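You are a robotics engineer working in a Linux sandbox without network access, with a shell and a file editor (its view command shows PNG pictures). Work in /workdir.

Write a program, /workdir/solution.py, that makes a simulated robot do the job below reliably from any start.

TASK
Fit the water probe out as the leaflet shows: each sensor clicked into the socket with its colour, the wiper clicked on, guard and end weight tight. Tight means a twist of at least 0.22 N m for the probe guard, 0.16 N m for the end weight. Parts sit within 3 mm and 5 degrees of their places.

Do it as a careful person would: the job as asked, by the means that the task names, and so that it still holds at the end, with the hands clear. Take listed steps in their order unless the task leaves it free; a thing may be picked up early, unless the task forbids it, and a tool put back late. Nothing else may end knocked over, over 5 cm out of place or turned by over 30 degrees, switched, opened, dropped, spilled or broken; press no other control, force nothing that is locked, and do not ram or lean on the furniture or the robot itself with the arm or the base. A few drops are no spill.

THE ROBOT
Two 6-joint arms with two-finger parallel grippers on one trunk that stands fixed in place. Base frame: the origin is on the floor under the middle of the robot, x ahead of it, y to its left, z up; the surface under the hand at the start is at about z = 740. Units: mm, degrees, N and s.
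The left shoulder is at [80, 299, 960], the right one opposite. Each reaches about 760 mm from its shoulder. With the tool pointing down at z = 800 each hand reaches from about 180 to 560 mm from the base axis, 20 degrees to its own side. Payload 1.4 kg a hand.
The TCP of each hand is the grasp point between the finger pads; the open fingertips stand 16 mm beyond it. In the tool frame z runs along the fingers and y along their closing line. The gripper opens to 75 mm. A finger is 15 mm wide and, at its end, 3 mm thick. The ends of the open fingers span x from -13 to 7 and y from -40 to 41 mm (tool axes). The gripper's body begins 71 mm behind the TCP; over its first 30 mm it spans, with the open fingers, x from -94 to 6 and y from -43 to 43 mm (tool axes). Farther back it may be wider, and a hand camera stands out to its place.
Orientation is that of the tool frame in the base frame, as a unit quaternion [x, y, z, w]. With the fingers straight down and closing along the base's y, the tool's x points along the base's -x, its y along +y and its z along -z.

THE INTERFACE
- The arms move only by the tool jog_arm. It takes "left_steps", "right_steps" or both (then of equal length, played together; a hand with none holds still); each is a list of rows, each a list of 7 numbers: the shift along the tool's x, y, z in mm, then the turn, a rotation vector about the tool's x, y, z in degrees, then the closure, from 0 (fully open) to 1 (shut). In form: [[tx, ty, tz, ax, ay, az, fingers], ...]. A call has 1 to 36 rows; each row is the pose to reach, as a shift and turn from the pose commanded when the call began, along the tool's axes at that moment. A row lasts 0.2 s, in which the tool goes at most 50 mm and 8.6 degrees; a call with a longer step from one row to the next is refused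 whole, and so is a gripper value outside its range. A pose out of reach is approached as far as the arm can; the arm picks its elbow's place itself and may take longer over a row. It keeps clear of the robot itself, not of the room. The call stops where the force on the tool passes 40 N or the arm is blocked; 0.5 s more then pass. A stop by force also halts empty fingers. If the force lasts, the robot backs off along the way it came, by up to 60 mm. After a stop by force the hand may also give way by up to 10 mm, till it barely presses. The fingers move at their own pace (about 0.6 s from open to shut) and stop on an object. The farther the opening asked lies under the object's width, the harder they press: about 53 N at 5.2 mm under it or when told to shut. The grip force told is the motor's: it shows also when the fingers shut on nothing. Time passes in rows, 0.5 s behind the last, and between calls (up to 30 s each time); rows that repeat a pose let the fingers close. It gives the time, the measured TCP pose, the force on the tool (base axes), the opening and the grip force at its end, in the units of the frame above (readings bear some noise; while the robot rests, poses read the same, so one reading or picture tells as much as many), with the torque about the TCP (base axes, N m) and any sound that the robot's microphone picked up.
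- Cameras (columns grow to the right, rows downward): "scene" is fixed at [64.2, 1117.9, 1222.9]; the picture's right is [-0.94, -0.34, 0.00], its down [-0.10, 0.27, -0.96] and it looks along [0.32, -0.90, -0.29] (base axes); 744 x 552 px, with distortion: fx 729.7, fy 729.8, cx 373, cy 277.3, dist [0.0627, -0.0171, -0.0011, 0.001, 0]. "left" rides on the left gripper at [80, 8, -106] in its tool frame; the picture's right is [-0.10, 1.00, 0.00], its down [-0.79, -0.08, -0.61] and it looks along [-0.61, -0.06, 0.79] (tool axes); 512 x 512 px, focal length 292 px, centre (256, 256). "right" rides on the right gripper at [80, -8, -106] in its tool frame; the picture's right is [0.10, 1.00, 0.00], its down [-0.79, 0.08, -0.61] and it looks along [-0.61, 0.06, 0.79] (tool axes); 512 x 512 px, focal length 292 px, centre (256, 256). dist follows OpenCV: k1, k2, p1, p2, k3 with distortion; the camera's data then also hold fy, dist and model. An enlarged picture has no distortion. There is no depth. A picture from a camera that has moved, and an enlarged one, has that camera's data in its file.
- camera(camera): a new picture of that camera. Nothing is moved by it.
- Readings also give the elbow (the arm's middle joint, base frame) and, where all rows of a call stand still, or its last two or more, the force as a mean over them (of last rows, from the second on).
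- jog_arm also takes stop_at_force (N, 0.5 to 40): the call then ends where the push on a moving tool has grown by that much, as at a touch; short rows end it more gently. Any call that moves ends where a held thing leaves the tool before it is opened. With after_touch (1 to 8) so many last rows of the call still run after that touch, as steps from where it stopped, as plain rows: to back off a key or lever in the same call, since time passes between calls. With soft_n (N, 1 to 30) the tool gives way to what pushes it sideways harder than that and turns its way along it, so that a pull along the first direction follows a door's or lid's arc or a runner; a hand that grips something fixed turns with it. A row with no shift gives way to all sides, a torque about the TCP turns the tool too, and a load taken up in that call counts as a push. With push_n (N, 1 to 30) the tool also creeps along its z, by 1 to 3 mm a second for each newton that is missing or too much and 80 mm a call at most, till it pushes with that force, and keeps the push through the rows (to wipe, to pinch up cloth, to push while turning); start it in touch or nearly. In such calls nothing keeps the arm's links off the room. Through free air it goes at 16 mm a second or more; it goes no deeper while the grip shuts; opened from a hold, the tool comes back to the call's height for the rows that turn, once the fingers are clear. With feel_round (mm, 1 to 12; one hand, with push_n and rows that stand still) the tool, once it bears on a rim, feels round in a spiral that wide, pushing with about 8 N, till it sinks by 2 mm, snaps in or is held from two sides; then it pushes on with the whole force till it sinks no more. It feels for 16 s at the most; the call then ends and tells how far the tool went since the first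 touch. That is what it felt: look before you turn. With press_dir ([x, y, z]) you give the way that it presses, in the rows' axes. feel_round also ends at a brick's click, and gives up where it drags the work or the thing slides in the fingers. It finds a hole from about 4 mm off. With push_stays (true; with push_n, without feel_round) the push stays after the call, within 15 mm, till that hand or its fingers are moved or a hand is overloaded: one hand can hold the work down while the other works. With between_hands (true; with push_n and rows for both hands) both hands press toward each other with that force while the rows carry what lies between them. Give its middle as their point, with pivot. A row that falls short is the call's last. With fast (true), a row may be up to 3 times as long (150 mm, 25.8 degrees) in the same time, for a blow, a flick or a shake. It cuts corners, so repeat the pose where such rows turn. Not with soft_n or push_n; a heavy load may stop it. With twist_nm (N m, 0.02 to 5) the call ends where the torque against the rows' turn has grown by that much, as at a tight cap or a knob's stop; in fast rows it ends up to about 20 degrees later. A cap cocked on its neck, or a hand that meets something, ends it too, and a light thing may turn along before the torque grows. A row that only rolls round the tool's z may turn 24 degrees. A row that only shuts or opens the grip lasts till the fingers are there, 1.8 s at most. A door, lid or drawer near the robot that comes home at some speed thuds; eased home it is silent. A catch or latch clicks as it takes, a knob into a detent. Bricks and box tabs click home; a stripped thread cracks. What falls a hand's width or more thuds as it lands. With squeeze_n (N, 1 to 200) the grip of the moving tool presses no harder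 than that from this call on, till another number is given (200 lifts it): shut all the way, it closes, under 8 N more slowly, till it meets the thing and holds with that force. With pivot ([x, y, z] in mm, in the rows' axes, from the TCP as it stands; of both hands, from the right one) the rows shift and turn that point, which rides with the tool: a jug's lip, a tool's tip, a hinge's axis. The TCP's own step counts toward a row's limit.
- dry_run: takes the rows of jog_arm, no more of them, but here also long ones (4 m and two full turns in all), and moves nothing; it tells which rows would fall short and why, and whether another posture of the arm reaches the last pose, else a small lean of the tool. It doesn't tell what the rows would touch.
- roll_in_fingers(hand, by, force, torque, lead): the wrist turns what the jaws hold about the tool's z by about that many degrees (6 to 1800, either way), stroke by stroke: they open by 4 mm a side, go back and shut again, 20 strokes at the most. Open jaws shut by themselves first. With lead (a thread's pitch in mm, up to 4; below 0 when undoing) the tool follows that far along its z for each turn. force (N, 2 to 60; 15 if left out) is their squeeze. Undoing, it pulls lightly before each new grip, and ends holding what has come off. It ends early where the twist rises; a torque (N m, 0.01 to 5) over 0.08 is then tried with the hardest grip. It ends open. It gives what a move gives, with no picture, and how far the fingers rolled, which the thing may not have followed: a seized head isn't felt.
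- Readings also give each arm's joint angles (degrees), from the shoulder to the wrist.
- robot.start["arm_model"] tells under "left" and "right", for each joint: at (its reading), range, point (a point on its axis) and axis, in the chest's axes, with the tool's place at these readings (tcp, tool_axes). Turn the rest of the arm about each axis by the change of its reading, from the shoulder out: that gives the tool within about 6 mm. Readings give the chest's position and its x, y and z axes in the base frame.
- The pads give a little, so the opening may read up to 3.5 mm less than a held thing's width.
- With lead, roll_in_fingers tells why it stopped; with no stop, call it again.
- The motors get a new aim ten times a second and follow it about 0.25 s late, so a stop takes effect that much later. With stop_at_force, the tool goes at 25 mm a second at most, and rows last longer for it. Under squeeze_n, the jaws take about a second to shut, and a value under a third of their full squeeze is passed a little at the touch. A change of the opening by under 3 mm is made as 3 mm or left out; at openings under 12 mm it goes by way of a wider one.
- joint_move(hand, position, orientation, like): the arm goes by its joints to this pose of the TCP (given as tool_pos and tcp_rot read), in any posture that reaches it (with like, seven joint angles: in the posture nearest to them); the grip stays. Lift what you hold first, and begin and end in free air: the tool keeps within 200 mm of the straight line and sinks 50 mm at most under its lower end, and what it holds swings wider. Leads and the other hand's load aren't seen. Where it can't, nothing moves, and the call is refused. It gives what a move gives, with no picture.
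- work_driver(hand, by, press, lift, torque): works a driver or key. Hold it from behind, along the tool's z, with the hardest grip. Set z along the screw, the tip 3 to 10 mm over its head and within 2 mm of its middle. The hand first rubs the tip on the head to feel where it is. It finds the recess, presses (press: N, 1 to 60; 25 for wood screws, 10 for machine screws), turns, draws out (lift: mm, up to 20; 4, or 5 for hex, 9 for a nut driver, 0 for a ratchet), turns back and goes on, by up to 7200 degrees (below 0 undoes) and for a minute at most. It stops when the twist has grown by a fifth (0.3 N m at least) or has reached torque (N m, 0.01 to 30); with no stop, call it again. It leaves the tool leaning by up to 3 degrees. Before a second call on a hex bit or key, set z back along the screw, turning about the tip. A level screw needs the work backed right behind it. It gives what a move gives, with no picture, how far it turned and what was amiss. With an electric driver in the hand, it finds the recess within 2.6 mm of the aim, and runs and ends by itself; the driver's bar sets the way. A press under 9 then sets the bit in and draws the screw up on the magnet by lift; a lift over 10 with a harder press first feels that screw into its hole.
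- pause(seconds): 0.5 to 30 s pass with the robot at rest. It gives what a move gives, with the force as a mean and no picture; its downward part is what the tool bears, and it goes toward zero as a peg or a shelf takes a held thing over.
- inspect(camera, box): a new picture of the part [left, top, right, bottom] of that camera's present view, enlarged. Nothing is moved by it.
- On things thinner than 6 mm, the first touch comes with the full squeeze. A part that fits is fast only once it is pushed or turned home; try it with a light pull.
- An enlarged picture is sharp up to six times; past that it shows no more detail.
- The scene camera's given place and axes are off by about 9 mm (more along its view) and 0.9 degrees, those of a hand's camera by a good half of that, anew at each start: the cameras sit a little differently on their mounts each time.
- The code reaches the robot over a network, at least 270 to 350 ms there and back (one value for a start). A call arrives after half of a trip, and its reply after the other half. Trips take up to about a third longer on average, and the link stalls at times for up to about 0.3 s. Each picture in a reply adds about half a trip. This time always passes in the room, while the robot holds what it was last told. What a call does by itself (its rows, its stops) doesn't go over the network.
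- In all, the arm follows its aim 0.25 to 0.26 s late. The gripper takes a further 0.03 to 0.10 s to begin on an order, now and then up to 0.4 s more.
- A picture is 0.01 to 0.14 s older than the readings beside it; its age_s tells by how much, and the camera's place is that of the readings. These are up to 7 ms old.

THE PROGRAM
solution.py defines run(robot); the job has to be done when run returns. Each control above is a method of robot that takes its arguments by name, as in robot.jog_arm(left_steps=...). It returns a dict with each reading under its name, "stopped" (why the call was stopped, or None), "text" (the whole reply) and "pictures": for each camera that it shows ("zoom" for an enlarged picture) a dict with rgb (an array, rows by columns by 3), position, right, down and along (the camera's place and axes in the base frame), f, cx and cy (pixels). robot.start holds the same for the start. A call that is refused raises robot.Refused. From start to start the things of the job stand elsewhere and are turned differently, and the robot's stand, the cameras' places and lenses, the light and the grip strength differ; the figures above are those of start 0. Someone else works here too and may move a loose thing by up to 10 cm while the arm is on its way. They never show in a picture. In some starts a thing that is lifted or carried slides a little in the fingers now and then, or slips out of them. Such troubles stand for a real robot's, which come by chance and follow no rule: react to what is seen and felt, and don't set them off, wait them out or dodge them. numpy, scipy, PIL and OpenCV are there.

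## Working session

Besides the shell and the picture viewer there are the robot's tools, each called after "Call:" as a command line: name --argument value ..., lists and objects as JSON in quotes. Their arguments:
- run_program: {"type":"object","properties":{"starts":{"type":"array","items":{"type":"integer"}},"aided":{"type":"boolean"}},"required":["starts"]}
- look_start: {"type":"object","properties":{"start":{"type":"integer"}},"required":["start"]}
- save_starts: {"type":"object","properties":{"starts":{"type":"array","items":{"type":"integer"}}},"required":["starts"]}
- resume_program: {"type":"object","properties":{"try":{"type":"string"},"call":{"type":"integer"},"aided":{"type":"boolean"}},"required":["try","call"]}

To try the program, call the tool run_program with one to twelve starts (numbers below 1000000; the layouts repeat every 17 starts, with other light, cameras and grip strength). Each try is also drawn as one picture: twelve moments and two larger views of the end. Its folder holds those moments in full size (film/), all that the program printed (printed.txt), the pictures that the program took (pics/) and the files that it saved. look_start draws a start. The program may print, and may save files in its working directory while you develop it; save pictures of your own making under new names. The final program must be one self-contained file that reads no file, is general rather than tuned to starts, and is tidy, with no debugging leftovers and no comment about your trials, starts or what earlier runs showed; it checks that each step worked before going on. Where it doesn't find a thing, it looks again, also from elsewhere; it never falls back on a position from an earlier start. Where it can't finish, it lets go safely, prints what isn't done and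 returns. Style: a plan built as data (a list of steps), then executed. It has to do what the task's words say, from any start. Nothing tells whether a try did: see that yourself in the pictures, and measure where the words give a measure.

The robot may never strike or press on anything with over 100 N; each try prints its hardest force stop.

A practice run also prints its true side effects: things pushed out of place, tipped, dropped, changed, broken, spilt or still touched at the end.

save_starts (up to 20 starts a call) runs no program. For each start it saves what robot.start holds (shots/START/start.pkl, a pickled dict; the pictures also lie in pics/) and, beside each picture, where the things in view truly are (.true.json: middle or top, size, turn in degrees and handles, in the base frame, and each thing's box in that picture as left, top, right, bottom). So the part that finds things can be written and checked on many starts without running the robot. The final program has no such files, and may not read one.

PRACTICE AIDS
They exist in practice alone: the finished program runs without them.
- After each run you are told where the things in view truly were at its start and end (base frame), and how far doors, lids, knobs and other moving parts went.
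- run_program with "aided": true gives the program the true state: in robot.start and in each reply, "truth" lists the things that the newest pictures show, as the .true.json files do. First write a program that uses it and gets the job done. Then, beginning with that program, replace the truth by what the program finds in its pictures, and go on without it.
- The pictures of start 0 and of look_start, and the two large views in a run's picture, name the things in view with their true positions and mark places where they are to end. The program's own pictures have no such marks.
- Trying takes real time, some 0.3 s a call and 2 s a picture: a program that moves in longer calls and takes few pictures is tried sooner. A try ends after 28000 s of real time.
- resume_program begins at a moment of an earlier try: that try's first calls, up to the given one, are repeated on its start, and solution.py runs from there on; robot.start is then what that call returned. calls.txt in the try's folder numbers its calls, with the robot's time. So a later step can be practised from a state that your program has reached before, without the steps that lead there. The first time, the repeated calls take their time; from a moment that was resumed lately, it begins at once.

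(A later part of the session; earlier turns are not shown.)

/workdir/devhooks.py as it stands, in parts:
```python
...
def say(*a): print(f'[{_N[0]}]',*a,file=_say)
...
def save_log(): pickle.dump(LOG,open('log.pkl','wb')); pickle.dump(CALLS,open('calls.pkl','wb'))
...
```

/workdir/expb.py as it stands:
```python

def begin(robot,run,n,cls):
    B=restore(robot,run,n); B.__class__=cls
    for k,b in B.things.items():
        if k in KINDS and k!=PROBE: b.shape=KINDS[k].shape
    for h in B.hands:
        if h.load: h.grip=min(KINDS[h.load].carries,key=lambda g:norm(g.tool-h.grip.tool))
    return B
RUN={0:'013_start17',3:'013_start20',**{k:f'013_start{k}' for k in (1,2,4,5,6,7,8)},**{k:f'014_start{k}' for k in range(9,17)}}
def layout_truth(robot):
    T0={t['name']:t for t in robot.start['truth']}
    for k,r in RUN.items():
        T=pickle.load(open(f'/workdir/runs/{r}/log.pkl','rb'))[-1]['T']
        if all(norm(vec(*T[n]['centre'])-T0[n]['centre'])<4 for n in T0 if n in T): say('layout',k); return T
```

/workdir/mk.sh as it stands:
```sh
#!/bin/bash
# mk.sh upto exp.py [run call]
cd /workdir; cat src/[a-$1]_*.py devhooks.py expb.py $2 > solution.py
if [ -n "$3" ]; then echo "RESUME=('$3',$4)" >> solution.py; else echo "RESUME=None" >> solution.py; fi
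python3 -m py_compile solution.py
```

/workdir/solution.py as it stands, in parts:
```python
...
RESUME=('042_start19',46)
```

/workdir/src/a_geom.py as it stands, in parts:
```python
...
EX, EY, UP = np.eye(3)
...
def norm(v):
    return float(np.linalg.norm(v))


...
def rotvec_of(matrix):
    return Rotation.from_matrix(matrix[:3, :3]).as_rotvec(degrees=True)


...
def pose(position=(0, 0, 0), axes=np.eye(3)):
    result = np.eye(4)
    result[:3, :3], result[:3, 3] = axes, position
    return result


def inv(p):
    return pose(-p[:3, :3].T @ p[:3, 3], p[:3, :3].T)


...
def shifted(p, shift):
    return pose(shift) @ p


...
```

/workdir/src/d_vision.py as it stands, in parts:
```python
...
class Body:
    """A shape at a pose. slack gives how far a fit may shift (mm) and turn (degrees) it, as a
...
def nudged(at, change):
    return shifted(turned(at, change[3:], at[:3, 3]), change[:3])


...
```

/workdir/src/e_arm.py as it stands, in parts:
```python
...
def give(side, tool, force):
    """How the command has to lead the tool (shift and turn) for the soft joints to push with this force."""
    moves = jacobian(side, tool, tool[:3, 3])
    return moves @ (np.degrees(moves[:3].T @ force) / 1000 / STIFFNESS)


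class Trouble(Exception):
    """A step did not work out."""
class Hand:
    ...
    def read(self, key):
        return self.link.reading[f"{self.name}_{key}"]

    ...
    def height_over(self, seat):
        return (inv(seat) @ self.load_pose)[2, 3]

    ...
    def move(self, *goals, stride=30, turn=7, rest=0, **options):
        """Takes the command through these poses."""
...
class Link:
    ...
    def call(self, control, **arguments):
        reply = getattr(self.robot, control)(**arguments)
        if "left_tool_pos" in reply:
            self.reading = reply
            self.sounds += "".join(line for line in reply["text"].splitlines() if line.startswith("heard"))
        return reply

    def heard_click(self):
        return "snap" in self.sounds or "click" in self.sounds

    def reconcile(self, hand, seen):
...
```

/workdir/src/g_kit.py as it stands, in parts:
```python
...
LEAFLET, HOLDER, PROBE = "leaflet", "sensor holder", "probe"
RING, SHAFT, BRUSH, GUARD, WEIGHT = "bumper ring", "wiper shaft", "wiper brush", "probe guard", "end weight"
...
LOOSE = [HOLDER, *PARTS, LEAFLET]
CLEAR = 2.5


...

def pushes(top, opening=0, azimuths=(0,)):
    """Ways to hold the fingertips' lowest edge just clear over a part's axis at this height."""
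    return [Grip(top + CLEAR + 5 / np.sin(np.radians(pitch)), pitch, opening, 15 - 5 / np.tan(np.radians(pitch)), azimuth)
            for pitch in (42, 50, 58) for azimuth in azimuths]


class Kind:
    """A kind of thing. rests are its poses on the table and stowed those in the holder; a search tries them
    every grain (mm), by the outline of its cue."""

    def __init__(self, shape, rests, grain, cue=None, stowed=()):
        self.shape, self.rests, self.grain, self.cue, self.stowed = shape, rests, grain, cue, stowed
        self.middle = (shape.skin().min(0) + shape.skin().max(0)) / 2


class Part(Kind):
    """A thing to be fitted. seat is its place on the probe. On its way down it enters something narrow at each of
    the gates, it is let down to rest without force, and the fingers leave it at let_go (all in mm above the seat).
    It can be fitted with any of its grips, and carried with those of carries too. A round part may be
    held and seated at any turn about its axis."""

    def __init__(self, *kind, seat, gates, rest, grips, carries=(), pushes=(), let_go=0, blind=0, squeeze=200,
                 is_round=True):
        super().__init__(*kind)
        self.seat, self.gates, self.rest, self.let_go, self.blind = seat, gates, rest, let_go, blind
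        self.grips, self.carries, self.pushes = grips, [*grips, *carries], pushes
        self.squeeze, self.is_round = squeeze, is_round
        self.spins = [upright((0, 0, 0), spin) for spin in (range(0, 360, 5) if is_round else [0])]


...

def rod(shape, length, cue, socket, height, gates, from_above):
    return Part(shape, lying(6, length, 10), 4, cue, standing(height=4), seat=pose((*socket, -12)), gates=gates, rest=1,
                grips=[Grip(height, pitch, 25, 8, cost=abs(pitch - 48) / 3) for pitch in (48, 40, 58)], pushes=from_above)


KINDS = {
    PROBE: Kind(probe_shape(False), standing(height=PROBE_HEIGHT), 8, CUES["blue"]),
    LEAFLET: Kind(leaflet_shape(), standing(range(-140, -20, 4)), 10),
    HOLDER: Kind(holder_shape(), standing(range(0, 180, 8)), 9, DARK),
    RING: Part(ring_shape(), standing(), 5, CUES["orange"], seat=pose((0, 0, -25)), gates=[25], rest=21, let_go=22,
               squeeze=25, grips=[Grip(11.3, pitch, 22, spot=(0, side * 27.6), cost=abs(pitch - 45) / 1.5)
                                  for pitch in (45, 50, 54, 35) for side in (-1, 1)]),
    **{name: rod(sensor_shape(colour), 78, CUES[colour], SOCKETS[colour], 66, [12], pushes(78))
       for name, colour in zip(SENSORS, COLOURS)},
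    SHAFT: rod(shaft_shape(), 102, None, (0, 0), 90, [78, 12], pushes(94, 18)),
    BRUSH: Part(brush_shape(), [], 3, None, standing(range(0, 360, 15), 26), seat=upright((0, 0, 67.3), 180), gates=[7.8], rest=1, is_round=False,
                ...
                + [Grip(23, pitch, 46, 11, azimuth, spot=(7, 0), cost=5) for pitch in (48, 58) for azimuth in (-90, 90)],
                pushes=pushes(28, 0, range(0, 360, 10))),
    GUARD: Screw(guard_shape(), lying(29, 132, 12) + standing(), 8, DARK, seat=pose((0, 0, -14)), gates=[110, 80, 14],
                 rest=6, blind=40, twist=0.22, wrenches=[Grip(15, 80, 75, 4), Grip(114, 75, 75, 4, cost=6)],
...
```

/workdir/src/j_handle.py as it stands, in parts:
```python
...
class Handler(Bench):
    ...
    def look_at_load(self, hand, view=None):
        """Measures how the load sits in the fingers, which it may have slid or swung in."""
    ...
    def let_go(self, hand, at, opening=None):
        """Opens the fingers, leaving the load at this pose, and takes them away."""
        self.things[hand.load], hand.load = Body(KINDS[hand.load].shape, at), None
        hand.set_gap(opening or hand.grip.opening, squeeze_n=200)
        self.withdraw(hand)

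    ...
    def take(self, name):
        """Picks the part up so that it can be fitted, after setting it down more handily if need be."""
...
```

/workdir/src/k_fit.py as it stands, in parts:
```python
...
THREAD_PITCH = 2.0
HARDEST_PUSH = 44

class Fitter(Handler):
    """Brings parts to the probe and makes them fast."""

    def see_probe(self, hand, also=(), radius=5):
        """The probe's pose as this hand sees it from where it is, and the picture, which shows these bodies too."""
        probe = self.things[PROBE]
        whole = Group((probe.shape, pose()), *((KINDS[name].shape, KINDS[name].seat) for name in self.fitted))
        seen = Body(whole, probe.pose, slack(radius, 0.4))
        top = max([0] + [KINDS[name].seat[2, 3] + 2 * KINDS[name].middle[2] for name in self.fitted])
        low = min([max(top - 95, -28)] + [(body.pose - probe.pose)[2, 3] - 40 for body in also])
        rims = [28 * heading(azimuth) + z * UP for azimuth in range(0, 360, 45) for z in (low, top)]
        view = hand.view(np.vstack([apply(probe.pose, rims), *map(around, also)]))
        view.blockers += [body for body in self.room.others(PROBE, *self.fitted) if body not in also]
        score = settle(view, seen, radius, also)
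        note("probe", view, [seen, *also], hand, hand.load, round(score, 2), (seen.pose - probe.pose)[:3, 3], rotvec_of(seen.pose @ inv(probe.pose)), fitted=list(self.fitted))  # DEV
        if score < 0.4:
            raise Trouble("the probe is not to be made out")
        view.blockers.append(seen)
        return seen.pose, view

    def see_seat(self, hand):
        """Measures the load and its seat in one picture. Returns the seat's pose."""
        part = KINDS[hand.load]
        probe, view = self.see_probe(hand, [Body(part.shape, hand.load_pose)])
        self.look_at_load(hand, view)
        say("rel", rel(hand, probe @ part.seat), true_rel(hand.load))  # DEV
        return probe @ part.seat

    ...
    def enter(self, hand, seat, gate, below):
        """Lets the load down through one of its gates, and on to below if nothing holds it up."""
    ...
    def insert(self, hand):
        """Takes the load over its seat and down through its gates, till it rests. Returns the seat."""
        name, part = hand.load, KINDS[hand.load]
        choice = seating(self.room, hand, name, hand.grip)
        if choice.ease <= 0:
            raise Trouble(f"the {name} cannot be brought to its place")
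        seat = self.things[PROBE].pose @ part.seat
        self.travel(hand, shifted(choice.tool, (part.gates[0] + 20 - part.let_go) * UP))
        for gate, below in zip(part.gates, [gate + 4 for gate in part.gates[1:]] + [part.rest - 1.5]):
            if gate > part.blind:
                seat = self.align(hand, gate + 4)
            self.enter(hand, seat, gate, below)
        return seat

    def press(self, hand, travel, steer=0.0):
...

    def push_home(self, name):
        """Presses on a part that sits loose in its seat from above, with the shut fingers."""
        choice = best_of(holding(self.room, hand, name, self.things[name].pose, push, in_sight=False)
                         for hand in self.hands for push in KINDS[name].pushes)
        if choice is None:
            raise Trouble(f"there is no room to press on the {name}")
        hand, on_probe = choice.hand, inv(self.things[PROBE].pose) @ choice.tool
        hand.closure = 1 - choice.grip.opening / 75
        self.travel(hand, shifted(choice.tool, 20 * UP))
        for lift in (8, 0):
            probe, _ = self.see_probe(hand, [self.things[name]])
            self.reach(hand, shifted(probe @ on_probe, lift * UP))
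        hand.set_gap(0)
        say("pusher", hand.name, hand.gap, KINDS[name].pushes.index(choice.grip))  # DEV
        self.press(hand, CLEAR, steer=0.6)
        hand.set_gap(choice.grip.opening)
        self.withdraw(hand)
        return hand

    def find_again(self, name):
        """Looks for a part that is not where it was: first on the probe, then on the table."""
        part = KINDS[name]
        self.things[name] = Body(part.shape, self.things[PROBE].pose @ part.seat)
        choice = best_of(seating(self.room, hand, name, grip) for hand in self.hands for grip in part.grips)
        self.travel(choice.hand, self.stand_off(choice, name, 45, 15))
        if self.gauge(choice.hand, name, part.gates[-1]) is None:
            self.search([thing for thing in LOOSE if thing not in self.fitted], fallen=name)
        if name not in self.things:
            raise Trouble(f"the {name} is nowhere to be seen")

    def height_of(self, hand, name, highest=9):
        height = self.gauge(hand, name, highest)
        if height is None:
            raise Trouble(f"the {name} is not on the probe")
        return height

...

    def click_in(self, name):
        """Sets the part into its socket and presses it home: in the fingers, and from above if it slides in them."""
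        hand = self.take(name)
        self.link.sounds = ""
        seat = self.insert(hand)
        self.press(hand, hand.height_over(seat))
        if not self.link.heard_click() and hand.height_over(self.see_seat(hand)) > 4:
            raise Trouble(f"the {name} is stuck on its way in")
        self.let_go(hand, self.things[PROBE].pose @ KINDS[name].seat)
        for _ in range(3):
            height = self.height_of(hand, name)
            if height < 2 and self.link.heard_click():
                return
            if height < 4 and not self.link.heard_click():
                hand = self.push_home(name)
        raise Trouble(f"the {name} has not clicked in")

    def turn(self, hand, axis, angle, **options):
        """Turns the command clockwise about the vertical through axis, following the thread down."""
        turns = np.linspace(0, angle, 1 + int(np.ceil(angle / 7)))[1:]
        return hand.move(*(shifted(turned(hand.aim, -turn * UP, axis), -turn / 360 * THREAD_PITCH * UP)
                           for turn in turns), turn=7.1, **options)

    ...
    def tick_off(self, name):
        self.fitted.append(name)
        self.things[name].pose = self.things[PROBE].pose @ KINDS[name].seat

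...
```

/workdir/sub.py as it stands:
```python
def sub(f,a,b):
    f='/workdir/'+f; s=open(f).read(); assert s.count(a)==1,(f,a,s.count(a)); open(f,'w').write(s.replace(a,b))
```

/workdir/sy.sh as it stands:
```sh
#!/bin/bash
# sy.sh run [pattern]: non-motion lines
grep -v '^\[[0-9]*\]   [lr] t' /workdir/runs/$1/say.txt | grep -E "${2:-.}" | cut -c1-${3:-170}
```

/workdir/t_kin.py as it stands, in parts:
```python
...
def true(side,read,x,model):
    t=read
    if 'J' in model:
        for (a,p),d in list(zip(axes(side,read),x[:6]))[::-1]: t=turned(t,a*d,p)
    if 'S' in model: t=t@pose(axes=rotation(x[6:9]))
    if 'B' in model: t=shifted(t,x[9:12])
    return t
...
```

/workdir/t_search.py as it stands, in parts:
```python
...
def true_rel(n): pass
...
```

```bash
cd /workdir && cat > exp24.py <<'EOF'

def press(self, hand, travel, steer=0.0):
        line, eased = hand.tool, hand.aim
        p0=self.see_probe(hand)[0]; r0=inv(p0)@hand.tool
        for force in range(4, HARDEST_PUSH + 1, 4):
            if self.link.heard_click():
                break
            drift = (hand.tool - line)[:3, 3] * (1, 1, 0)
            stopped = hand.move(shifted(nudged(hand.aim, give(hand.side, line, -4 * UP)), -steer * drift), stride=2, turn=1)
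            gone = (hand.tool - line)[:3, 3]
            p,view=self.see_probe(hand,radius=15); true=p0@inv(p)@hand.tool
            tg=(true-line)[:3,3]
            say("press", force, gone,'true',tg, rotvec_of(true@inv(line)), hand.force, self.link.heard_click(),true_rel(CUR))
            if stopped or norm(tg[:2]) > 8 or -tg[2] > travel + 9:
                break
        hand.move(shifted(eased, UP * min(line[2, 3] - travel - eased[2, 3], 0)), stride=4)
Fitter.press=press
def run(robot):
    global CUR
    B=begin(robot,*RESUME,Fitter)
    for name in (SHAFT,'green sensor','red sensor'):
      try:
        say('STEP',name); CUR=name
        hand=B.take(name); B.link.sounds=''
        seat=B.insert(hand)
        if name==SHAFT: B.press(hand,1)
        B.let_go(hand,B.things[PROBE].pose@KINDS[name].seat)
        B.height_of(hand,name)
        if not B.link.heard_click():
            hand=B.push_home(name)
            B.height_of(hand,name)
        B.tick_off(name)
      except Exception: say(traceback.format_exc()[-900:]); break
    save_log()
EOF
./mk.sh l exp24.py 042_start19 46
```

```text
(no output)
```

Call:
resume_program --try "042_start19" --call 46 --aided true

```text
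start 19: the program ran to its end; ended at 111 s after 13 calls; force stops 0; side effects: wj wiper shaft is still touched; picture: runs/046_start19/film.png
truly, at the start (base frame, mm): bumper ring middle [405.0, -367.0, 745.0], turned 98.0 degrees; green oxygen sensor middle [593.0, 307.0, 783.0], turned -117.0 degrees; blue acidity sensor middle [577.0, 274.0, 783.0], turned -117.0 degrees; yellow turbidity sensor middle [561.0, 242.0, 783.0], turned -117.0 degrees; red conductivity sensor middle [545.0, 210.0, 783.0], turned -117.0 degrees; wiper shaft middle [529.0, 178.0, 795.0], turned -117.0 degrees; wiper brush middle [508.0, 136.0, 780.0], turned -117.0 degrees; probe guard middle [535.0, -234.0, 769.0], turned -64.0 degrees; end weight middle [439.0, -75.0, 750.0], turned -114.0 degrees; silicone bung middle [520.0, 565.0, 753.0], turned -90.0 degrees; funnel lid middle [585.0, 505.0, 753.0], turned -90.0 degrees; filter funnel middle [590.0, 625.0, 779.0], turned -90.0 degrees
truly, at the end (base frame, mm): bumper ring middle [405.0, -367.0, 745.0], turned 98.0 degrees; green oxygen sensor middle [593.0, 307.0, 783.0], turned -117.0 degrees; blue acidity sensor middle [577.0, 274.0, 783.0], turned -117.0 degrees; yellow turbidity sensor middle [561.0, 242.0, 783.0], turned -117.0 degrees; red conductivity sensor middle [545.0, 210.0, 783.0], turned -117.0 degrees; wiper shaft middle [558.0, 11.0, 990.0], turned -132.0 degrees; wiper brush middle [508.0, 136.0, 780.0], turned -117.0 degrees; probe guard middle [535.0, -234.0, 769.0], turned -64.0 degrees; end weight middle [439.0, -75.0, 750.0], turned -114.0 degrees; probe leaflet middle [800.0, 20.0, 873.0], turned -76.0 degrees; sensor holder middle [551.0, 223.0, 765.0], turned -117.0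 degrees
```

```bash
cd /workdir && ./sy.sh 046_start19 'STEP|choice|lowered|press|push|TROUBLE|gauge|Trace|Error|File' 170
```

```text
[46] STEP wiper shaft
[46] choice wiper shaft left 0 32 False
[59] Traceback (most recent call last):
  File "solution.py", line 1996, in run
  File "solution.py", line 1680, in insert
  File "solution.py", line 1643, in align
  File "solution.py", line 1603, in see_seat
  File "solution.py", line 1596, in see_probe
```

```bash
cd /workdir && sed -i "s/for name in (SHAFT,'green sensor','red sensor'):/for name in ('green sensor','red sensor',SHAFT):/" exp24.py && ./mk.sh l exp24.py 042_start19 46
```

```text
(no output)
```

Call:
resume_program --try "042_start19" --call 46 --aided true

```text
start 19: the program ran to its end; ended at 307 s after 156 calls; force stops 0; side effects: wj wiper shaft is still touched; picture: runs/047_start19/film.png
truly, at the start (base frame, mm): bumper ring middle [405.0, -367.0, 745.0], turned 98.0 degrees; green oxygen sensor middle [593.0, 307.0, 783.0], turned -117.0 degrees; blue acidity sensor middle [577.0, 274.0, 783.0], turned -117.0 degrees; yellow turbidity sensor middle [561.0, 242.0, 783.0], turned -117.0 degrees; red conductivity sensor middle [545.0, 210.0, 783.0], turned -117.0 degrees; wiper shaft middle [529.0, 178.0, 795.0], turned -117.0 degrees; wiper brush middle [508.0, 136.0, 780.0], turned -117.0 degrees; probe guard middle [535.0, -234.0, 769.0], turned -64.0 degrees; end weight middle [439.0, -75.0, 750.0], turned -114.0 degrees; silicone bung middle [520.0, 565.0, 753.0], turned -90.0 degrees; funnel lid middle [585.0, 505.0, 753.0], turned -90.0 degrees; filter funnel middle [590.0, 625.0, 779.0], turned -90.0 degrees
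truly, at the end (base frame, mm): bumper ring middle [405.0, -367.0, 745.0], turned 98.0 degrees; green oxygen sensor middle [572.0, -2.0, 877.0], turned -143.0 degrees; blue acidity sensor middle [577.0, 275.0, 783.0], turned -117.0 degrees; yellow turbidity sensor middle [561.0, 243.0, 783.0], turned -117.0 degrees; red conductivity sensor middle [548.0, -2.0, 878.0], turned -115.0 degrees; wiper shaft middle [562.0, 8.0, 890.0], turned -125.0 degrees; wiper brush middle [508.0, 136.0, 780.0], turned -117.0 degrees; probe guard middle [535.0, -234.0, 769.0], turned -64.0 degrees; end weight middle [439.0, -75.0, 750.0], turned -114.0 degrees; probe leaflet middle [800.0, 20.0, 873.0], turned -76.0 degrees; sensor holder middle [551.0, 223.0, 765.0], turned -117.0 degrees
```

```bash
cd /workdir && ./sy.sh 047_start19 'STEP|choice|lowered|press|push|TROUBLE|gauge|Trace|Error|File' 170
```

```text
[46] STEP green sensor
[46] choice green sensor left 0 32 False
[67] lowered 12 0 0.8 [ 0.6 -1.   0.5] ('T', 571, -2, 840, -146, 0)
[71] gauge green sensor 0.99 [-0.44 -0.51  0.96] [ 0.03 -0.15  0.02] ('T', 572, -2, 839, -146, 0)
[79] pusher left 0.0 2
[82] press 4 [-0.1  -0.6  -2.11] true [ 1.06  0.22 -1.04] [-0.32 -0.11  0.35] [ 0.2 -1.4  1.9] False ('T', 572, -2, 839, -146, 0)
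[84] press 8 [ 1.    0.1  -3.32] true [ 1.71 -0.15 -1.21] [-0.52 -0.07  0.39] [-0.2 -0.4  5.8] False ('T', 572, -2, 839, -146, 0)
[86] press 12 [ 2.19 -0.9  -4.93] true [ 4.12 -0.96 -1.57] [-0.75 -0.65  0.43] [ 2.1 -1.1  7.1] False ('T', 572, -2, 839, -145, 1)
[88] press 16 [ 1.9  -1.2  -7.44] true [ 5.24 -1.47 -1.79] [-0.95 -0.9   0.32] [-0.9  0.1  9.2] False ('T', 573, -2, 839, -145, 2)
[90] press 20 [ 3.49 -2.2  -9.05] true [ 7.16 -2.61 -2.11] [-1.13 -1.19  0.64] [-1.1  1.  14. ] False ('T', 573, -3, 839, -143, 3)
[92] press 24 [  4.29  -2.71 -12.96] true [ 8.41 -3.16 -4.97] [-1.34 -1.6   0.57] [ 1.2  0.  13.8] True ('T', 572, -2, 838, -143, 0)
[96] gauge green sensor 0.97 [-0.21 -0.36 -0.48] [-0.06 -0.08  0.03] ('T', 572, -2, 838, -143, 0)
[96] STEP red sensor
[96] choice red sensor left 0 29 False
[116] lowered 12 0 7.6 [-9.   5.3 10.6] ('T', 550, -3, 848, -122, 2)
[119] lowered 12 2 1.3 [ 5.  -3.   3.1] ('T', 549, -2, 839, -122, 1)
[123] gauge red sensor 0.99 [0.11 0.11 1.32] [-0.29  0.18 -0.01] ('T', 548, -2, 839, -125, 0)
[130] pusher left 0.0 2
[133] press 4 [ 0.29 -1.2  -2.32] true [ 1.2  -0.57 -1.25] [0.13 0.09 0.18] [ 0.1 -0.1  4. ] False ('T', 548, -2, 839, -125, 0)
[135] press 8 [ 0.7   0.2  -3.52] true [ 1.52 -0.67 -1.44] [-0.09 -0.06  0.17] [ 0.3 -1.4  5.8] False ('T', 548, -2, 839, -125, 1)
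[137] press 12 [ 1.8  -0.5  -4.73] true [ 3.05 -1.42 -1.65] [-0.41 -0.46  0.25] [ 3.6 -2.5  8.9] False ('T', 549, -2, 839, -125, 1)
[139] press 16 [ 1.99 -1.2  -7.44] true [ 4.64 -2.09 -1.85] [-0.4  -0.57  0.49] [-2.6  3.  10.2] False ('T', 549, -2, 839, -125, 2)
[141] press 20 [  2.7   -0.8  -10.86] true [ 5.69 -2.   -4.59] [-0.46 -0.79  0.61] [-0.1  0.1 11.8] False ('T', 547, -1, 839, -123, 3)
[143] press 24 [  2.58  -3.11 -12.97] true [ 6.98 -3.83 -4.72] [-0.79 -0.97  0.46] [ 0.3  0.4 15.9] False ('T', 547, -2, 839, -124, 1)
[145] press 28 [  2.    -2.81 -15.98] true [ 7.21 -5.63 -4.96] [-1.53 -1.53  0.21] [ 1.7 -0.9 19.8] False ('T', 548, -3, 839, -125, 2)
[149] gauge red sensor 0.99 [0.01 0.06 1.26] [-0.11  0.22 -0.05] ('T', 548, -2, 839, -115, 0)
[149] STEP wiper shaft
[149] choice wiper shaft left 0 30 False
[175] lowered 78 0 65.0 [ 5.2 -3.   0.6] ('T', 559, 10, 902, -122, 0)
[186] lowered 12 0 1.0 [ 2.9 -1.3  3.5] ('T', 560, 10, 839, -122, 0)
[190] press 4 [ 0.  -0.4 -0.9] true [ 0.69 -0.17 -0.07] [-0.04 -0.14  0.09] [-6.3  3.5  1.9] False ('T', 561, 10, 839, -123, 1)
[192] press 8 [ 0.1  -0.5  -2.01] true [ 1.02 -0.28 -0.1 ] [-0.08 -0.21  0.18] [-1.9  2.5  7. ] False ('T', 561, 9, 839, -124, 1)
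[194] press 12 [ 1.8  -0.7  -3.61] true [ 2.88 -1.   -0.43] [-0.25 -0.66  0.3 ] [-5.3  1.8  9.9] False ('T', 562, 9, 839, -124, 3)
[196] press 16 [ 0.59 -0.4  -5.83] true [ 3.15 -1.45 -0.54] [ 0.1  -0.31  0.22] [-5.2  3.1 13.8] False ('T', 562, 9, 839, -124, 3)
[198] press 20 [ 0.29 -0.4  -7.84] true [ 3.23 -2.27 -0.62] [ 0.31 -0.44  0.27] [-5.7  2.6 20.6] False ('T', 562, 9, 839, -124, 3)
[200] press 24 [ -0.8    0.2  -13.35] true [ 3.79 -3.3  -0.83] [ 0.81 -0.13 -0.01] [-7.   2.6 21.4] False ('T', 562, 8, 839, -124, 3)
[202] Traceback (most recent call last):
  File "solution.py", line 1997, in run
    if name==SHAFT: B.press(hand,1)
  File "solution.py", line 1982, in press
  File "solution.py", line 1596, in see_probe
```

```bash
cd /workdir && python3 - <<'EOF'
from sub import sub
s=open('src/k_fit.py').read()
a=s.index('    def press(self'); b=s.index('    def push_home')
s=s[:a]+'''    def press(self, hand, travel):
        """Pushes straight down, harder and harder, till it clicks or the tool has gone too far; then takes the
        push back. The arm bends more than its readings tell, so the camera keeps the tool on its line."""
        line, eased, gone = hand.tool, hand.aim, np.zeros(3)
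        first = probe = self.see_probe(hand)[0]
        try:
            for _ in range(0, HARDEST_PUSH, 4):
                if self.link.heard_click() or norm(gone[:2]) > 6 or -gone[2] > travel + 5:
                    return
                harder = nudged(hand.aim, give(hand.side, line, -4 * UP))
                if hand.move(shifted(harder, -0.8 * gone * (1, 1, 0)), stride=2, turn=1):
                    return
                probe = self.see_probe(hand, near=probe)[0]
                gone = (first @ inv(probe) @ hand.tool - line)[:3, 3]
                say("press", _ + 4, (hand.tool - line)[:3, 3], "true", gone, hand.force, self.link.heard_click())  # DEV
        finally:
            hand.move(shifted(eased, UP * min(line[2, 3] - travel - eased[2, 3], 0)), stride=4)

'''+s[b:]
s=s.replace('self.press(hand, CLEAR, steer=0.6)','self.press(hand, CLEAR)')
s=s.replace('HARDEST_PUSH = 44','HARDEST_PUSH = 56')
open('src/k_fit.py','w').write(s)
sub('src/k_fit.py','''    def see_probe(self, hand, also=(), radius=5):
        """The probe's pose as this hand sees it from where it is, and the picture, which shows these bodies too."""
        probe = self.things[PROBE]
''','''    def see_probe(self, hand, also=(), near=None):
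        """The probe's pose as this hand sees it from where it is, and the picture, which shows these bodies too."""
        probe, radius = Body(self.things[PROBE].shape, self.things[PROBE].pose if near is None else near), 5 if near is None else 10
''')
EOF
cat > exp24.py <<'EOF'

def run(robot):
    B=begin(robot,*RESUME,Fitter)
    for name in ('green sensor','red sensor',SHAFT):
      try:
        say('STEP',name)
        hand=B.take(name); B.link.sounds=''
        seat=B.insert(hand)
        B.press(hand,hand.height_over(seat))
        say('press again'); B.link.sounds=''
        B.press(hand,0)
        B.look_at_load(hand)
        B.let_go(hand,B.things[PROBE].pose@KINDS[name].seat)
        B.height_of(hand,name)
        B.tick_off(name)
      except Exception: say(traceback.format_exc()[-900:]); break
    save_log()
EOF
./mk.sh l exp24.py 042_start19 46
```

```text
(no output)
```

Call:
resume_program --try "042_start19" --call 46 --aided true

```text
start 19: the program ran to its end; ended at 367 s after 202 calls; force stops 3, the hardest at 43 N; side effects: none; picture: runs/048_start19/film.png
truly, at the start (base frame, mm): bumper ring middle [405.0, -367.0, 745.0], turned 98.0 degrees; green oxygen sensor middle [593.0, 307.0, 783.0], turned -117.0 degrees; blue acidity sensor middle [577.0, 274.0, 783.0], turned -117.0 degrees; yellow turbidity sensor middle [561.0, 242.0, 783.0], turned -117.0 degrees; red conductivity sensor middle [545.0, 210.0, 783.0], turned -117.0 degrees; wiper shaft middle [529.0, 178.0, 795.0], turned -117.0 degrees; wiper brush middle [508.0, 136.0, 780.0], turned -117.0 degrees; probe guard middle [535.0, -234.0, 769.0], turned -64.0 degrees; end weight middle [439.0, -75.0, 750.0], turned -114.0 degrees; silicone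 bung middle [520.0, 565.0, 753.0], turned -90.0 degrees; funnel lid middle [585.0, 505.0, 753.0], turned -90.0 degrees; filter funnel middle [590.0, 625.0, 779.0], turned -90.0 degrees
truly, at the end (base frame, mm): bumper ring middle [405.0, -367.0, 745.0], turned 98.0 degrees; green oxygen sensor middle [572.0, -2.0, 877.0], turned -139.0 degrees; blue acidity sensor middle [577.0, 275.0, 783.0], turned -117.0 degrees; yellow turbidity sensor middle [561.0, 242.0, 783.0], turned -117.0 degrees; red conductivity sensor middle [548.0, -2.0, 877.0], turned -123.0 degrees; wiper shaft middle [560.0, 10.0, 889.0], turned -124.0 degrees; wiper brush middle [508.0, 136.0, 780.0], turned -117.0 degrees; probe guard middle [535.0, -234.0, 769.0], turned -64.0 degrees; end weight middle [439.0, -75.0, 750.0], turned -114.0 degrees; probe leaflet middle [800.0, 20.0, 873.0], turned -76.0 degrees; sensor holder middle [551.0, 223.0, 765.0], turned -117.0 degrees
```

```bash
cd /workdir && ./sy.sh 048_start19 'STEP|lowered|press|push|TROUBLE|gauge|Trace|Error|File' 130; grep 'stopped' runs/048_start19/say.txt | cut -c1-400
```

```text
[46] STEP green sensor
[70] lowered 12 0 0.9 [ 0.3 -0.2  0.5] ('T', 571, -2, 840, -140, 0)
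[74] press 4 [ 0.   0.5 -1.2] true [-0.02  0.02 -0.08] [-5.2  2.9  6.9] False
[76] press 8 [-0.7   0.2  -2.51] true [ 0.14 -0.04 -0.12] [-6.4  3.6  7.2] False
[78] press 12 [-0.6   0.6  -3.82] true [ 0.32 -0.05 -0.2 ] [-6.6  4.1 13.5] False
[80] press 16 [-1.01  0.41 -5.23] true [ 0.56 -0.22 -0.24] [-7.1  4.6 17.5] False
[82] press 20 [-1.99  2.3  -9.03] true [ 0.27 -0.04 -1.21] [-7.9  4.6 23.5] True
[83] press again
[86] press 4 [-0.7 -0.  -1. ] true [-0.03 -0.01  0.01] [-6.   4.6  2.6] False
[88] press 8 [-0.6  0.3 -1.8] true [-0.06  0.03 -0.02] [ 2.7 -2.  10.3] False
[90] press 12 [-1.1   0.5  -3.81] true [ 0.13 -0.05  0.01] [-7.   4.8 11.8] False
[92] press 16 [-1.69  0.9  -5.31] true [-0.03  0.07 -0.02] [-2.7  1.7 17.6] False
[94] press 20 [-2.61  1.01 -7.53] true [ 0.34 -0.21  0.01] [-8.8  6.2 20.5] False
[96] press 24 [ -3.89   3.01 -14.75] true [ 0.35 -0.07  0.05] [-7.   3.8 22.5] False
[98] press 28 [ -4.61   2.51 -17.37] true [ 0.58 -0.26  0.02] [-7.3  5.7 29.6] False
[100] press 32 [ -5.31   2.51 -19.58] true [ 0.48 -0.22 -0.01] [-9.5  5.4 37.5] False
[106] gauge green sensor 0.96 [-0.16 -0.2  -0.32] [ 0.02 -0.12  0.  ] ('T', 572, -2, 838, -139, 0)
[106] STEP red sensor
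[128] lowered 12 0 1.7 [ 1.9 -3.   5.1] ('T', 549, -3, 839, -122, 2)
[132] press 4 [ 0.   0.5 -1.4] true [-0.11 -0.13  0.02] [-5.1  4.7  7.2] False
[134] press 8 [-0.29  0.89 -2.6 ] true [-0.35 -0.22 -0.09] [-1.6  0.8 14.5] False
[136] press 12 [ 0.01  1.4  -4.01] true [-0.08 -0.5  -0.22] [-3.5  2.4 18.4] False
[138] press 16 [-0.09  1.7  -5.52] true [-0.04 -0.59 -0.33] [-6.3  1.7 21.3] False
[140] press 20 [ -1.5    3.01 -10.55] true [-0.5   0.38 -1.12] [-8.4  4.3 23.3] True
[141] press again
[144] press 4 [-0.5  -0.2  -0.81] true [ 0.07 -0.05 -0.03] [-6.1  4.2  6.8] False
[146] press 8 [-0.2   0.91 -2.11] true [ 0.12 -0.08  0.02] [-3.2  1.8 11.6] False
[148] press 12 [-0.9   0.6  -3.51] true [ 0.2  -0.13 -0.02] [-9.2  6.2 15.4] False
[150] press 16 [-1.31  0.31 -4.82] true [ 0.25 -0.18  0.02] [-9.1  6.3 20.6] False
[152] press 20 [-1.9   1.31 -8.83] true [ 0.21 -0.17 -0.02] [-7.9  5.5 22.8] False
[154] press 24 [ -4.6    2.01 -14.75] true [ 0.36 -0.21  0.06] [-8.3  4.6 26.5] False
[156] press 28 [ -4.9    2.41 -16.36] true [ 0.33 -0.27  0.04] [-8.4  4.3 32.5] False
[162] gauge red sensor 0.99 [0.25 0.37 0.1 ] [-0.16  0.11 -0.01] ('T', 548, -2, 838, -123, 0)
[162] STEP wiper shaft
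[184] lowered 78 0 65.6 [ 4.2 -3.5  1.4] ('T', 559, 11, 903, -122, 1)
[204] lowered 12 0 2.1 [-1.8  1.6  1.1] ('T', 561, 9, 839, -124, 1)
[208] press 4 [ 0.8  -0.3  -1.41] true [ 1.26 -0.42 -0.08] [-4.5  2.2  5.6] False
[210] press 8 [ 1.4   0.3  -2.31] true [ 2.05 -0.6  -0.23] [-3.9  2.9  4.9] False
[212] press 12 [ 0.41 -0.71 -4.01] true [ 2.26 -0.56 -0.44] [ 0.5  0.7 12.9] False
[214] press 16 [-1.18 -0.82 -6.  ] true [ 2.27 -0.86 -0.63] [-3.2  2.7 13.2] False
[216] press 20 [-1.48 -0.62 -7.9 ] true [ 2.2  -1.11 -0.79] [-1.5  1.2 17.9] False
[218] press 24 [ -2.97  -0.23 -11.81] true [-0.1  -0.25 -2.22] [-1.5  1.7 22.3] False
[220] press 28 [ -5.46   2.08 -18.73] true [-0.27 -0.14 -2.51] [-2.4  2.  25.6] False
[222] press 32 [ -5.47   1.88 -22.05] true [-0.02 -0.18 -3.99] [-6.1  3.2 31.3] False
[224] press 36 [ -4.97   2.28 -27.08] true [ 0.73 -0.56 -7.45] [-13.9   8.1  31.9] False
[225] press again
[228] press 4 [-0.99 -0.71 -1.5 ] true [ 0.08 -0.02 -0.01] [ 4.8 -3.3  2.5] False
[230] press 8 [-0.8  -0.6  -3.11] true [ 0.28 -0.14  0.05] [-6.2  5.4  3.5] False
[232] press 12 [-1.2  -0.2  -3.81] true [ 0.24 -0.14 -0.01] [ 2.9 -2.3  9. ] False
[234] press 16 [-2.   -0.3  -6.22] true [ 0.42 -0.25  0.01] [-3.4  2.1 13.8] False
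[236] press 20 [-3.   -0.4  -7.82] true [ 0.45 -0.25 -0.05] [-1.7  1.2 19. ] False
[238] press 24 [ -4.49   0.69 -12.03] true [ 0.54 -0.33 -0.06] [-4.5  3.1 22.2] False
[240] press 28 [ -4.89   1.1  -17.96] true [ 0.72 -0.49 -0.1 ] [-6.5  3.6 22.7] False
[242] press 32 [ -5.1    1.2  -19.67] true [ 0.71 -0.46 -0.18] [-6.6  3.3 30.6] False
[248] gauge wiper shaft 0.98 [-0.03  0.33  0.27] [-0.18  0.05  0.02] ('T', 560, 10, 838, -124, 0)
[101]   l t169.0 [566.79   0.74 905.4 ] n7 err [ 58.04 -32.46  81.22] [-10.06 -16.78   0.39] F[-8.1, 4.4, 14.9] T[-0.03, -0.12, 0.04] gap 10.8/52.4  stops so far: 1, the hardest at 42 N | stopped in row 3 (left hand): the force on the tool passed its limit at 42 N (the readings are from after the stop); the commanded pose is now the measured one
[157]   l t244.5 [542.58  -1.45 905.73] n6 err [ 49.17 -25.64  68.04] [ -7.92 -15.15   2.67] F[-11.0, 7.4, 15.4] T[-0.35, 0.04, -0.01] gap 10.6/51.9  stops so far: 2, the hardest at 42 N | stopped in row 6 (left hand): the force on the tool passed its limit at 41 N (the readings are from after the stop); the commanded pose is now the measured one
[243]   l t361.8 [557.88   9.88 923.72] n7 err [ 59.42 -31.58  76.29] [ -9.27 -18.01   1.66] F[-9.6, 6.3, 15.9] T[-0.22, 0.09, -0.07] gap 10.6/52.4  heard: pop | stops so far: 3, the hardest at 43 N | stopped in row 7 (left hand): the force on the tool passed its limit at 43 N (the readings are from after the stop); the commanded pose is now the measured one
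```

```bash
cd /workdir && grep -oh 'heard[^|]*' runs/*/say.txt | sort | uniq -c | sort -rn | head -20; grep 'heard' runs/048_start19/say.txt | cut -c1-20,150-260; python3 - <<'EOF'
import pickle
C=pickle.load(open('/workdir/runs/048_start19/calls.pkl','rb'))
for c in C:
    if c['n']>=203 and 'truth' in c['reply']:
        t=[x for x in c['reply']['truth'] if x['name']=='wiper shaft']
        if t: print(c['n'],c['control'],t[0]['centre'],t[0]['foot_top_z'],t[0]['tilt'],end=' | ')
EOF
```

```text
     32 heard: snap
      8 heard: snap 
      6 heard: snap']
      2 heard: thud 
      1 heard: thud, thud 
      1 heard: pop 
[81]   l t140.1 [563: snap
[139]   l t218.0 [54rd: snap | stops so far: 1, the hardest at 42 N
[243]   l t361.8 [55heard: pop | stops so far: 3, the hardest at 43 N | stopped in row 7 (left hand): the force on the tool passed 
[246]   l t365.1 [55: 200} heard: snap | stops so far: 3, the hardest at 43 N
203 jog_arm [561.0, 9.0, 891.0] [840.0, 942.0] 1 | 204 jog_arm [561.0, 9.0, 890.0] [839.0, 941.0] 1 | 205 jog_arm [561.0, 9.0, 890.0] [839.0, 941.0] 1 | 206 inspect [561.0, 9.0, 890.0] [839.0, 941.0] 1 | 207 jog_arm [562.0, 9.0, 890.0] [839.0, 941.0] 2 | 208 inspect [562.0, 9.0, 890.0] [839.0, 941.0] 2 | 209 jog_arm [562.0, 9.0, 890.0] [839.0, 941.0] 3 | 210 inspect [562.0, 9.0, 890.0] [839.0, 941.0] 3 | 211 jog_arm [562.0, 9.0, 890.0] [839.0, 941.0] 3 | 212 inspect [562.0, 9.0, 890.0] [839.0, 941.0] 3 | 213 jog_arm [562.0, 9.0, 890.0] [839.0, 941.0] 3 | 214 inspect [562.0, 9.0, 890.0] [839.0, 941.0] 3 | 215 jog_arm [562.0, 9.0, 890.0] [839.0, 941.0] 3 | 216 inspect [562.0, 9.0, 890.0] [839.0, 941.0] 3 | 217 jog_arm [562.0, 9.0, 890.0] [839.0, 941.0] 3 | 218 inspect [561.0, 9.0, 889.0] [838.0, 940.0] 1 | 219 jog_arm [561.0, 9.0, 889.0] [838.0, 940.0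] 1 | 220 inspect [561.0, 9.0, 889.0] [838.0, 940.0] 1 | 221 jog_arm [561.0, 9.0, 889.0] [838.0, 940.0] 1 | 222 inspect [561.0, 9.0, 889.0] [838.0, 940.0] 1 | 223 jog_arm [561.0, 9.0, 889.0] [838.0, 940.0] 1 | 224 inspect [561.0, 9.0, 889.0] [838.0, 940.0] 1 | 225 jog_arm [560.0, 10.0, 889.0] [838.0, 940.0] 0 | 226 inspect [560.0, 10.0, 889.0] [838.0, 940.0] 0 | 227 jog_arm [560.0, 10.0, 889.0] [838.0, 940.0] 0 | 228 inspect [560.0, 10.0, 889.0] [838.0, 940.0] 0 | 229 jog_arm [560.0, 10.0, 889.0] [838.0, 940.0] 0 | 230 inspect [560.0, 10.0, 889.0] [838.0, 940.0] 0 | 231 jog_arm [560.0, 10.0, 889.0] [838.0, 940.0] 0 | 232 inspect [560.0, 10.0, 889.0] [838.0, 940.0] 0 | 233 jog_arm [560.0, 10.0, 889.0] [838.0, 940.0] 0 | 234 inspect [560.0, 10.0, 889.0] [838.0, 940.0] 0 | 235 jog_arm [560.0, 10.0, 889.0] [838.0, 940.0] 0 | 236 inspect [560.0, 10.0, 889.0] [838.0, 940.0] 0 | 237 jog_arm [560.0, 10.0, 889.0] [838.0, 940.0] 0 | 238 inspect [560.0, 10.0, 889.0] [838.0, 940.0] 0 | 239 jog_arm [560.0, 10.0, 889.0] [838.0, 940.0] 0 | 240 inspect [560.0, 10.0, 889.0] [838.0, 940.0] 0 | 241 jog_arm [560.0, 10.0, 889.0] [838.0, 940.0] 0 | 242 inspect [560.0, 10.0, 889.0] [838.0, 940.0] 0 | 243 jog_arm [560.0, 9.0, 889.0] [838.0, 940.0] 1 | 244 jog_arm [560.0, 10.0, 889.0] [838.0, 940.0] 1 | 245 inspect [560.0, 9.0, 889.0] [838.0, 940.0] 0 | 246 jog_arm [560.0, 10.0, 889.0] [838.0, 940.0] 0 | 247 jog_arm [560.0, 10.0, 889.0] [838.0, 940.0] 0 | 248 inspect [560.0, 10.0, 889.0] [838.0, 940.0] 0 | 
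```

```bash
cd /workdir && python3 - <<'EOF'
import pickle,glob
C=pickle.load(open('/workdir/runs/048_start19/calls.pkl','rb'))
for c in C:
    if 'heard' in c['reply'].get('text',''): print(c['n'],c['control'],[l for l in c['reply']['text'].split('\n') if 'heard' in l], [k for k in c['reply'] if 'heard' in k or 'sound' in k])
c=[c for c in C if c['n']==218][0]; print(c['reply'].keys()); print(c['reply']['text'][:600])
EOF
sed -n '/^\[213\]/,/^\[226\]/p;/^\[241\]/,/^\[247\]/p' runs/048_start19/say.txt | grep ' l t' | cut -c1-175
```

```text
81 jog_arm ['heard: snap'] ['heard']
139 jog_arm ['heard: snap'] ['heard']
243 jog_arm ['heard: pop'] ['heard']
246 jog_arm ['heard: snap'] ['heard']
dict_keys(['stopped', 'text', '2.09 times; it has an f, cx and cy of its own', 'truth'])
2.09 times; it has an f, cx and cy of its own
[213]   l t314.8 [556.     9.17 928.87] n7 err [ 28.13 -15.93  34.66] [-4.73 -9.    0.85] F[-3.2, 2.7, 13.2] T[0.01, -0.04, -0.07] gap 10.4/51.7  stops so far: 2, the hardest 
[215]   l t317.6 [555.71   9.36 926.97] n7 err [ 35.84 -19.61  42.39] [ -5.78 -11.05   0.79] F[-1.5, 1.2, 17.9] T[0.04, -0.07, 0.03] gap 10.4/52.2  stops so far: 2, the hardes
[217]   l t320.5 [554.21   9.76 923.06] n7 err [ 42.29 -23.29  48.1 ] [ -6.53 -12.63   0.82] F[-1.5, 1.7, 22.3] T[0.11, -0.05, -0.03] gap 10.4/52.4  stops so far: 2, the harde
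[219]   l t323.2 [551.72  12.06 916.14] n6 err [ 45.9  -24.38  50.81] [ -6.99 -13.65   1.04] F[-2.4, 2.0, 25.6] T[-0.05, -0.11, -0.04] gap 10.4/52.2  stops so far: 2, the hard
[221]   l t325.9 [551.72  11.86 912.82] n6 err [ 51.87 -27.87  57.12] [ -7.8  -15.33   1.18] F[-6.1, 3.2, 31.3] T[-0.18, -0.32, -0.06] gap 10.4/52.2  stops so far: 2, the hard
[223]   l t328.6 [552.21  12.27 907.79] n6 err [ 58.53 -30.8   61.72] [ -8.49 -16.83   1.44] F[-13.9, 8.1, 31.9] T[-0.56, -0.51, -0.06] gap 10.6/51.9  stops so far: 2, the har
[225]   l t335.9 [556.98  10.99 929.25] n29 err [-0.08 -0.1  -3.47] [-0.05  0.27  0.21] F[10.6, -7.0, -0.9] T[0.26, 0.2, 0.07] gap 10.4/52.1  stops so far: 2, the hardest at 4
[241]   l t358.6 [551.89  12.19 909.58] n7 err [ 46.65 -25.71  52.67] [ -7.15 -13.76   1.18] F[-6.6, 3.3, 30.6] T[-0.2, -0.05, -0.03] gap 10.4/51.5  stops so far: 2, the harde
[243]   l t361.8 [557.88   9.88 923.72] n7 err [ 59.42 -31.58  76.29] [ -9.27 -18.01   1.66] F[-9.6, 6.3, 15.9] T[-0.22, 0.09, -0.07] gap 10.6/52.4  heard: pop | stops so far:
[244]   l t363.1 [557.79  10.78 925.53] n2 err [ 0.72 -0.31 -3.72] [0.45 0.19 0.19] F[-0.6, 1.1, 7.5] T[0.04, 0.02, 0.01] gap 10.6/52.0  stops so far: 3, the hardest at 43 N
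[246]   l t365.1 [558.    12.78 924.83] n2 err [ 0.93  1.69 -4.42] [0.81 0.07 0.5 ] F[-2.6, 1.8, 8.4] T[-0.1, -0.06, -0.01] gap 24.3/0.0 {'squeeze_n': 200} heard: snap | stops
[247]   l t366.5 [546.48  16.81 942.29] n3 err [ -4.38   1.56 -12.55] [ 0.81  2.21 -0.45] F[0.5, 0.3, -2.1] T[0.03, -0.05, 0.05] gap 24.5/0.1  stops so far: 3, the hardest at 
```

```bash
cd /workdir && cp src/k_fit.py tmp/k_fit_pushhome.py && cp src/g_kit.py tmp/g_kit_pushhome.py && python3 - <<'EOF'
from sub import sub
s=open('src/k_fit.py').read()
a=s.index('    def press(self'); b=s.index('    def find_again')
s=s[:a]+'''    def press(self, hand):
        """Pushes straight down, harder and harder, till it clicks or gives way; then takes the push back.
        The arm bends more than its readings tell, so the camera keeps the tool on its line."""
        line, eased, gone = hand.tool, hand.aim, np.zeros(3)
        first = probe = self.see_probe(hand)[0]
        try:
            for force in range(4, HARDEST_PUSH, 4):
                harder = nudged(hand.aim, give(hand.side, line, -4 * UP))
                if self.link.heard_click() or hand.move(shifted(harder, -0.8 * gone * (1, 1, 0)), stride=2, turn=1):
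                    return
                probe, depth = self.see_probe(hand, near=probe)[0], gone[2]
                gone = (first @ inv(probe) @ hand.tool - line)[:3, 3]
                say("press", force, (hand.tool - line)[:3, 3], "true", gone, hand.force, self.link.heard_click())  # DEV
                if norm(gone[:2]) > 6 or depth - gone[2] > (0.65 if force > 8 else 3):
                    return
        finally:
            hand.move(shifted(eased, min(gone[2], 0) * UP), stride=4)

    def resists_pull(self, hand):
        """Whether the load stays where it is at a light pull."""
        line, eased, before = hand.tool, hand.aim, self.see_probe(hand)[0]
        hand.move(shifted(line, 6 * UP), stride=2)
        risen = (before @ inv(self.see_probe(hand, near=before)[0]) @ hand.tool - line)[2, 3]
        say("pull", round(risen, 2), hand.force, true_rel(hand.load))  # DEV
        hand.move(eased, stride=2)
        return risen < 1 and not self.link.heard_pop()

'''+s[b:]
old=s[s.index('    def click_in'):s.index('    def turn(')]
new='''    def click_in(self, name):
        """Sets the part into its socket and presses till it is heard to click or resists a pull."""
        hand = self.take(name)
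        self.link.sounds = ""
        self.insert(hand)
        for _ in range(4):
            self.press(hand)
            if self.link.heard_click() or hand.height_over(self.see_seat(hand)) < 2.5 and self.resists_pull(hand):
                self.let_go(hand, self.things[PROBE].pose @ KINDS[name].seat)
                if self.height_of(hand, name) < 2 and not self.link.heard_pop():
                    return
                break
            self.link.sounds = ""
        raise Trouble(f"the {name} has not clicked in")

'''
s=s.replace(old,new)
open('src/k_fit.py','w').write(s)
sub('src/k_fit.py','''        probe, radius = Body(self.things[PROBE].shape, self.things[PROBE].pose if near is None else near), 5 if near is None else 10
''','''        probe, radius = (self.things[PROBE], 5) if near is None else (Body(self.things[PROBE].shape, near), 10)
''')
sub('src/k_fit.py','''        """The probe's pose as this hand sees it from where it is, and the picture, which shows these bodies too."""''','''        """The probe's pose as this hand sees it from where it is, and the picture, which shows these bodies too.
        near is where it was last seen while the arm is bent by a load."""''')
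sub('src/k_fit.py','''        """Takes the load over its seat and down through its gates, till it rests. Returns the seat."""''','''        """Takes the load over its seat and down through its gates, till it rests."""''')
sub('src/k_fit.py','''            self.enter(hand, seat, gate, below)
        return seat
''','''            self.enter(hand, seat, gate, below)
''')
sub('src/e_arm.py','''            self.sounds += "".join(line for line in reply["text"].splitlines() if line.startswith("heard"))
''','''            self.sounds += str(reply.get("heard", ""))
''')
sub('src/e_arm.py','''        return "snap" in self.sounds or "click" in self.sounds
''','''        """Whether a catch was heard to take, and not to pop open since."""
        return any(sound in self.sounds.rpartition("pop")[2] for sound in ("snap", "click"))

    def heard_pop(self):
        return "pop" in self.sounds and not self.heard_click()
''')
s=open('src/g_kit.py').read()
s=s[:s.index('def pushes')]+s[s.index('class Kind:'):]
s=s.replace('CLEAR = 2.5\n','').replace(' pushes=(),','').replace(''',
                pushes=pushes(28, 0, range(0, 360, 10))),''','),').replace(', from_above):','):').replace(', pushes=from_above)',')').replace(', pushes(78))',')').replace(', pushes(94, 18))',')')
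s=s.replace('''let_go=0, blind=0, squeeze=200,
                 is_round=True):''','''let_go=0, blind=0, squeeze=200, is_round=True):''')
s=s.replace('''        self.grips, self.carries, self.pushes = grips, [*grips, *carries], pushes
        self.squeeze, self.is_round = squeeze, is_round
''','''        self.grips, self.carries, self.squeeze, self.is_round = grips, [*grips, *carries], squeeze, is_round
''')
s=s.replace('''the gates, it is let down to rest without force, and the fingers leave it at let_go (all in mm above the seat).
''','''the gates, below blind it hides the probe from the camera, it is let down to rest without force, and the fingers
    leave it at let_go (all in mm above the seat).
''')
open('src/g_kit.py','w').write(s)
EOF
grep -n push src/g_kit.py; python3 -c "
import pickle
C=pickle.load(open('/workdir/runs/048_start19/calls.pkl','rb'))
print([c['reply']['heard'] for c in C if 'heard' in c['reply']])"; cat t_plan.py; ./mk.sh l exp0.py
```

```text
['snap', 'snap', 'pop', 'snap']
from dev import *
import time
G=load_src('i'); exec(open('devhooks.py').read().split("TN=")[1].join(["TN=",""]),G); globals().update(G)
class H:
    def __init__(s,side): s.side=side; s.offsets=np.array([0,.3,.5,1.5,1.5,2,0,0]); s.name='LR'[side<0]
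hands=[H(1),H(-1)]
LF={}
def room_of(s):
    L,T=dataset(s); R=Room({'trunk':Body(trunk_shape(),pose()),PROBE:Body(probe_shape(),L[0]['probe']),**from_truth(T)})
    if s in LF: R.things[LEAFLET]=Body(KINDS[LEAFLET].shape,upright((*LF[s][:2],740),LF[s][2]))
    return R
if __name__=='__main__':
  for s in map(int,sys.argv[1:]) if sys.argv[1:] else range(17):
    R=room_of(s); out=[]; t0=time.time()
    for n in (RING,*sorted(SENSORS,key=lambda n:-norm((R.things[PROBE].pose@KINDS[n].seat)[:3,3]-arm_base(1))),SHAFT,BRUSH,GUARD,WEIGHT):
        sc={}; at=R.things[n].pose; c=best_of(picks(R,hands,n,at,sc)); K=KINDS[n]
        out.append(n.split()[n not in SENSORS][:3]+':'+(f'{c.hand.name}{K.grips.index(c.grip)}/{c.ease:.0f}' if c else '--'))
        if not c or c.ease<10:
            d=best_of(itertools.islice(stagings(R,hands,n,at,lambda p:p[:,0]>260,sc),60)); out.append(f'({d.hand.name}{K.carries.index(d.grip)}/{d.ease:.0f} d{norm(apply(d.goal,K.middle)-apply(at,K.middle)):.0f} t{rotvec_of(d.goal@inv(at))[2]:.0f})' if d else '(XX)')
        if n in (GUARD,WEIGHT):
            w=best_of(sweeps(R,hands,n,c and c.hand)); out.append(f'[{w.hand.name}{K.wrenches.index(w.grip)} {w.goal}]' if w else '[XX]')
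        R.things[n]=Body(K.shape,R.things[PROBE].pose@K.seat)
    print(s,out[0],*out[7:],round(time.time()-t0,1))
```

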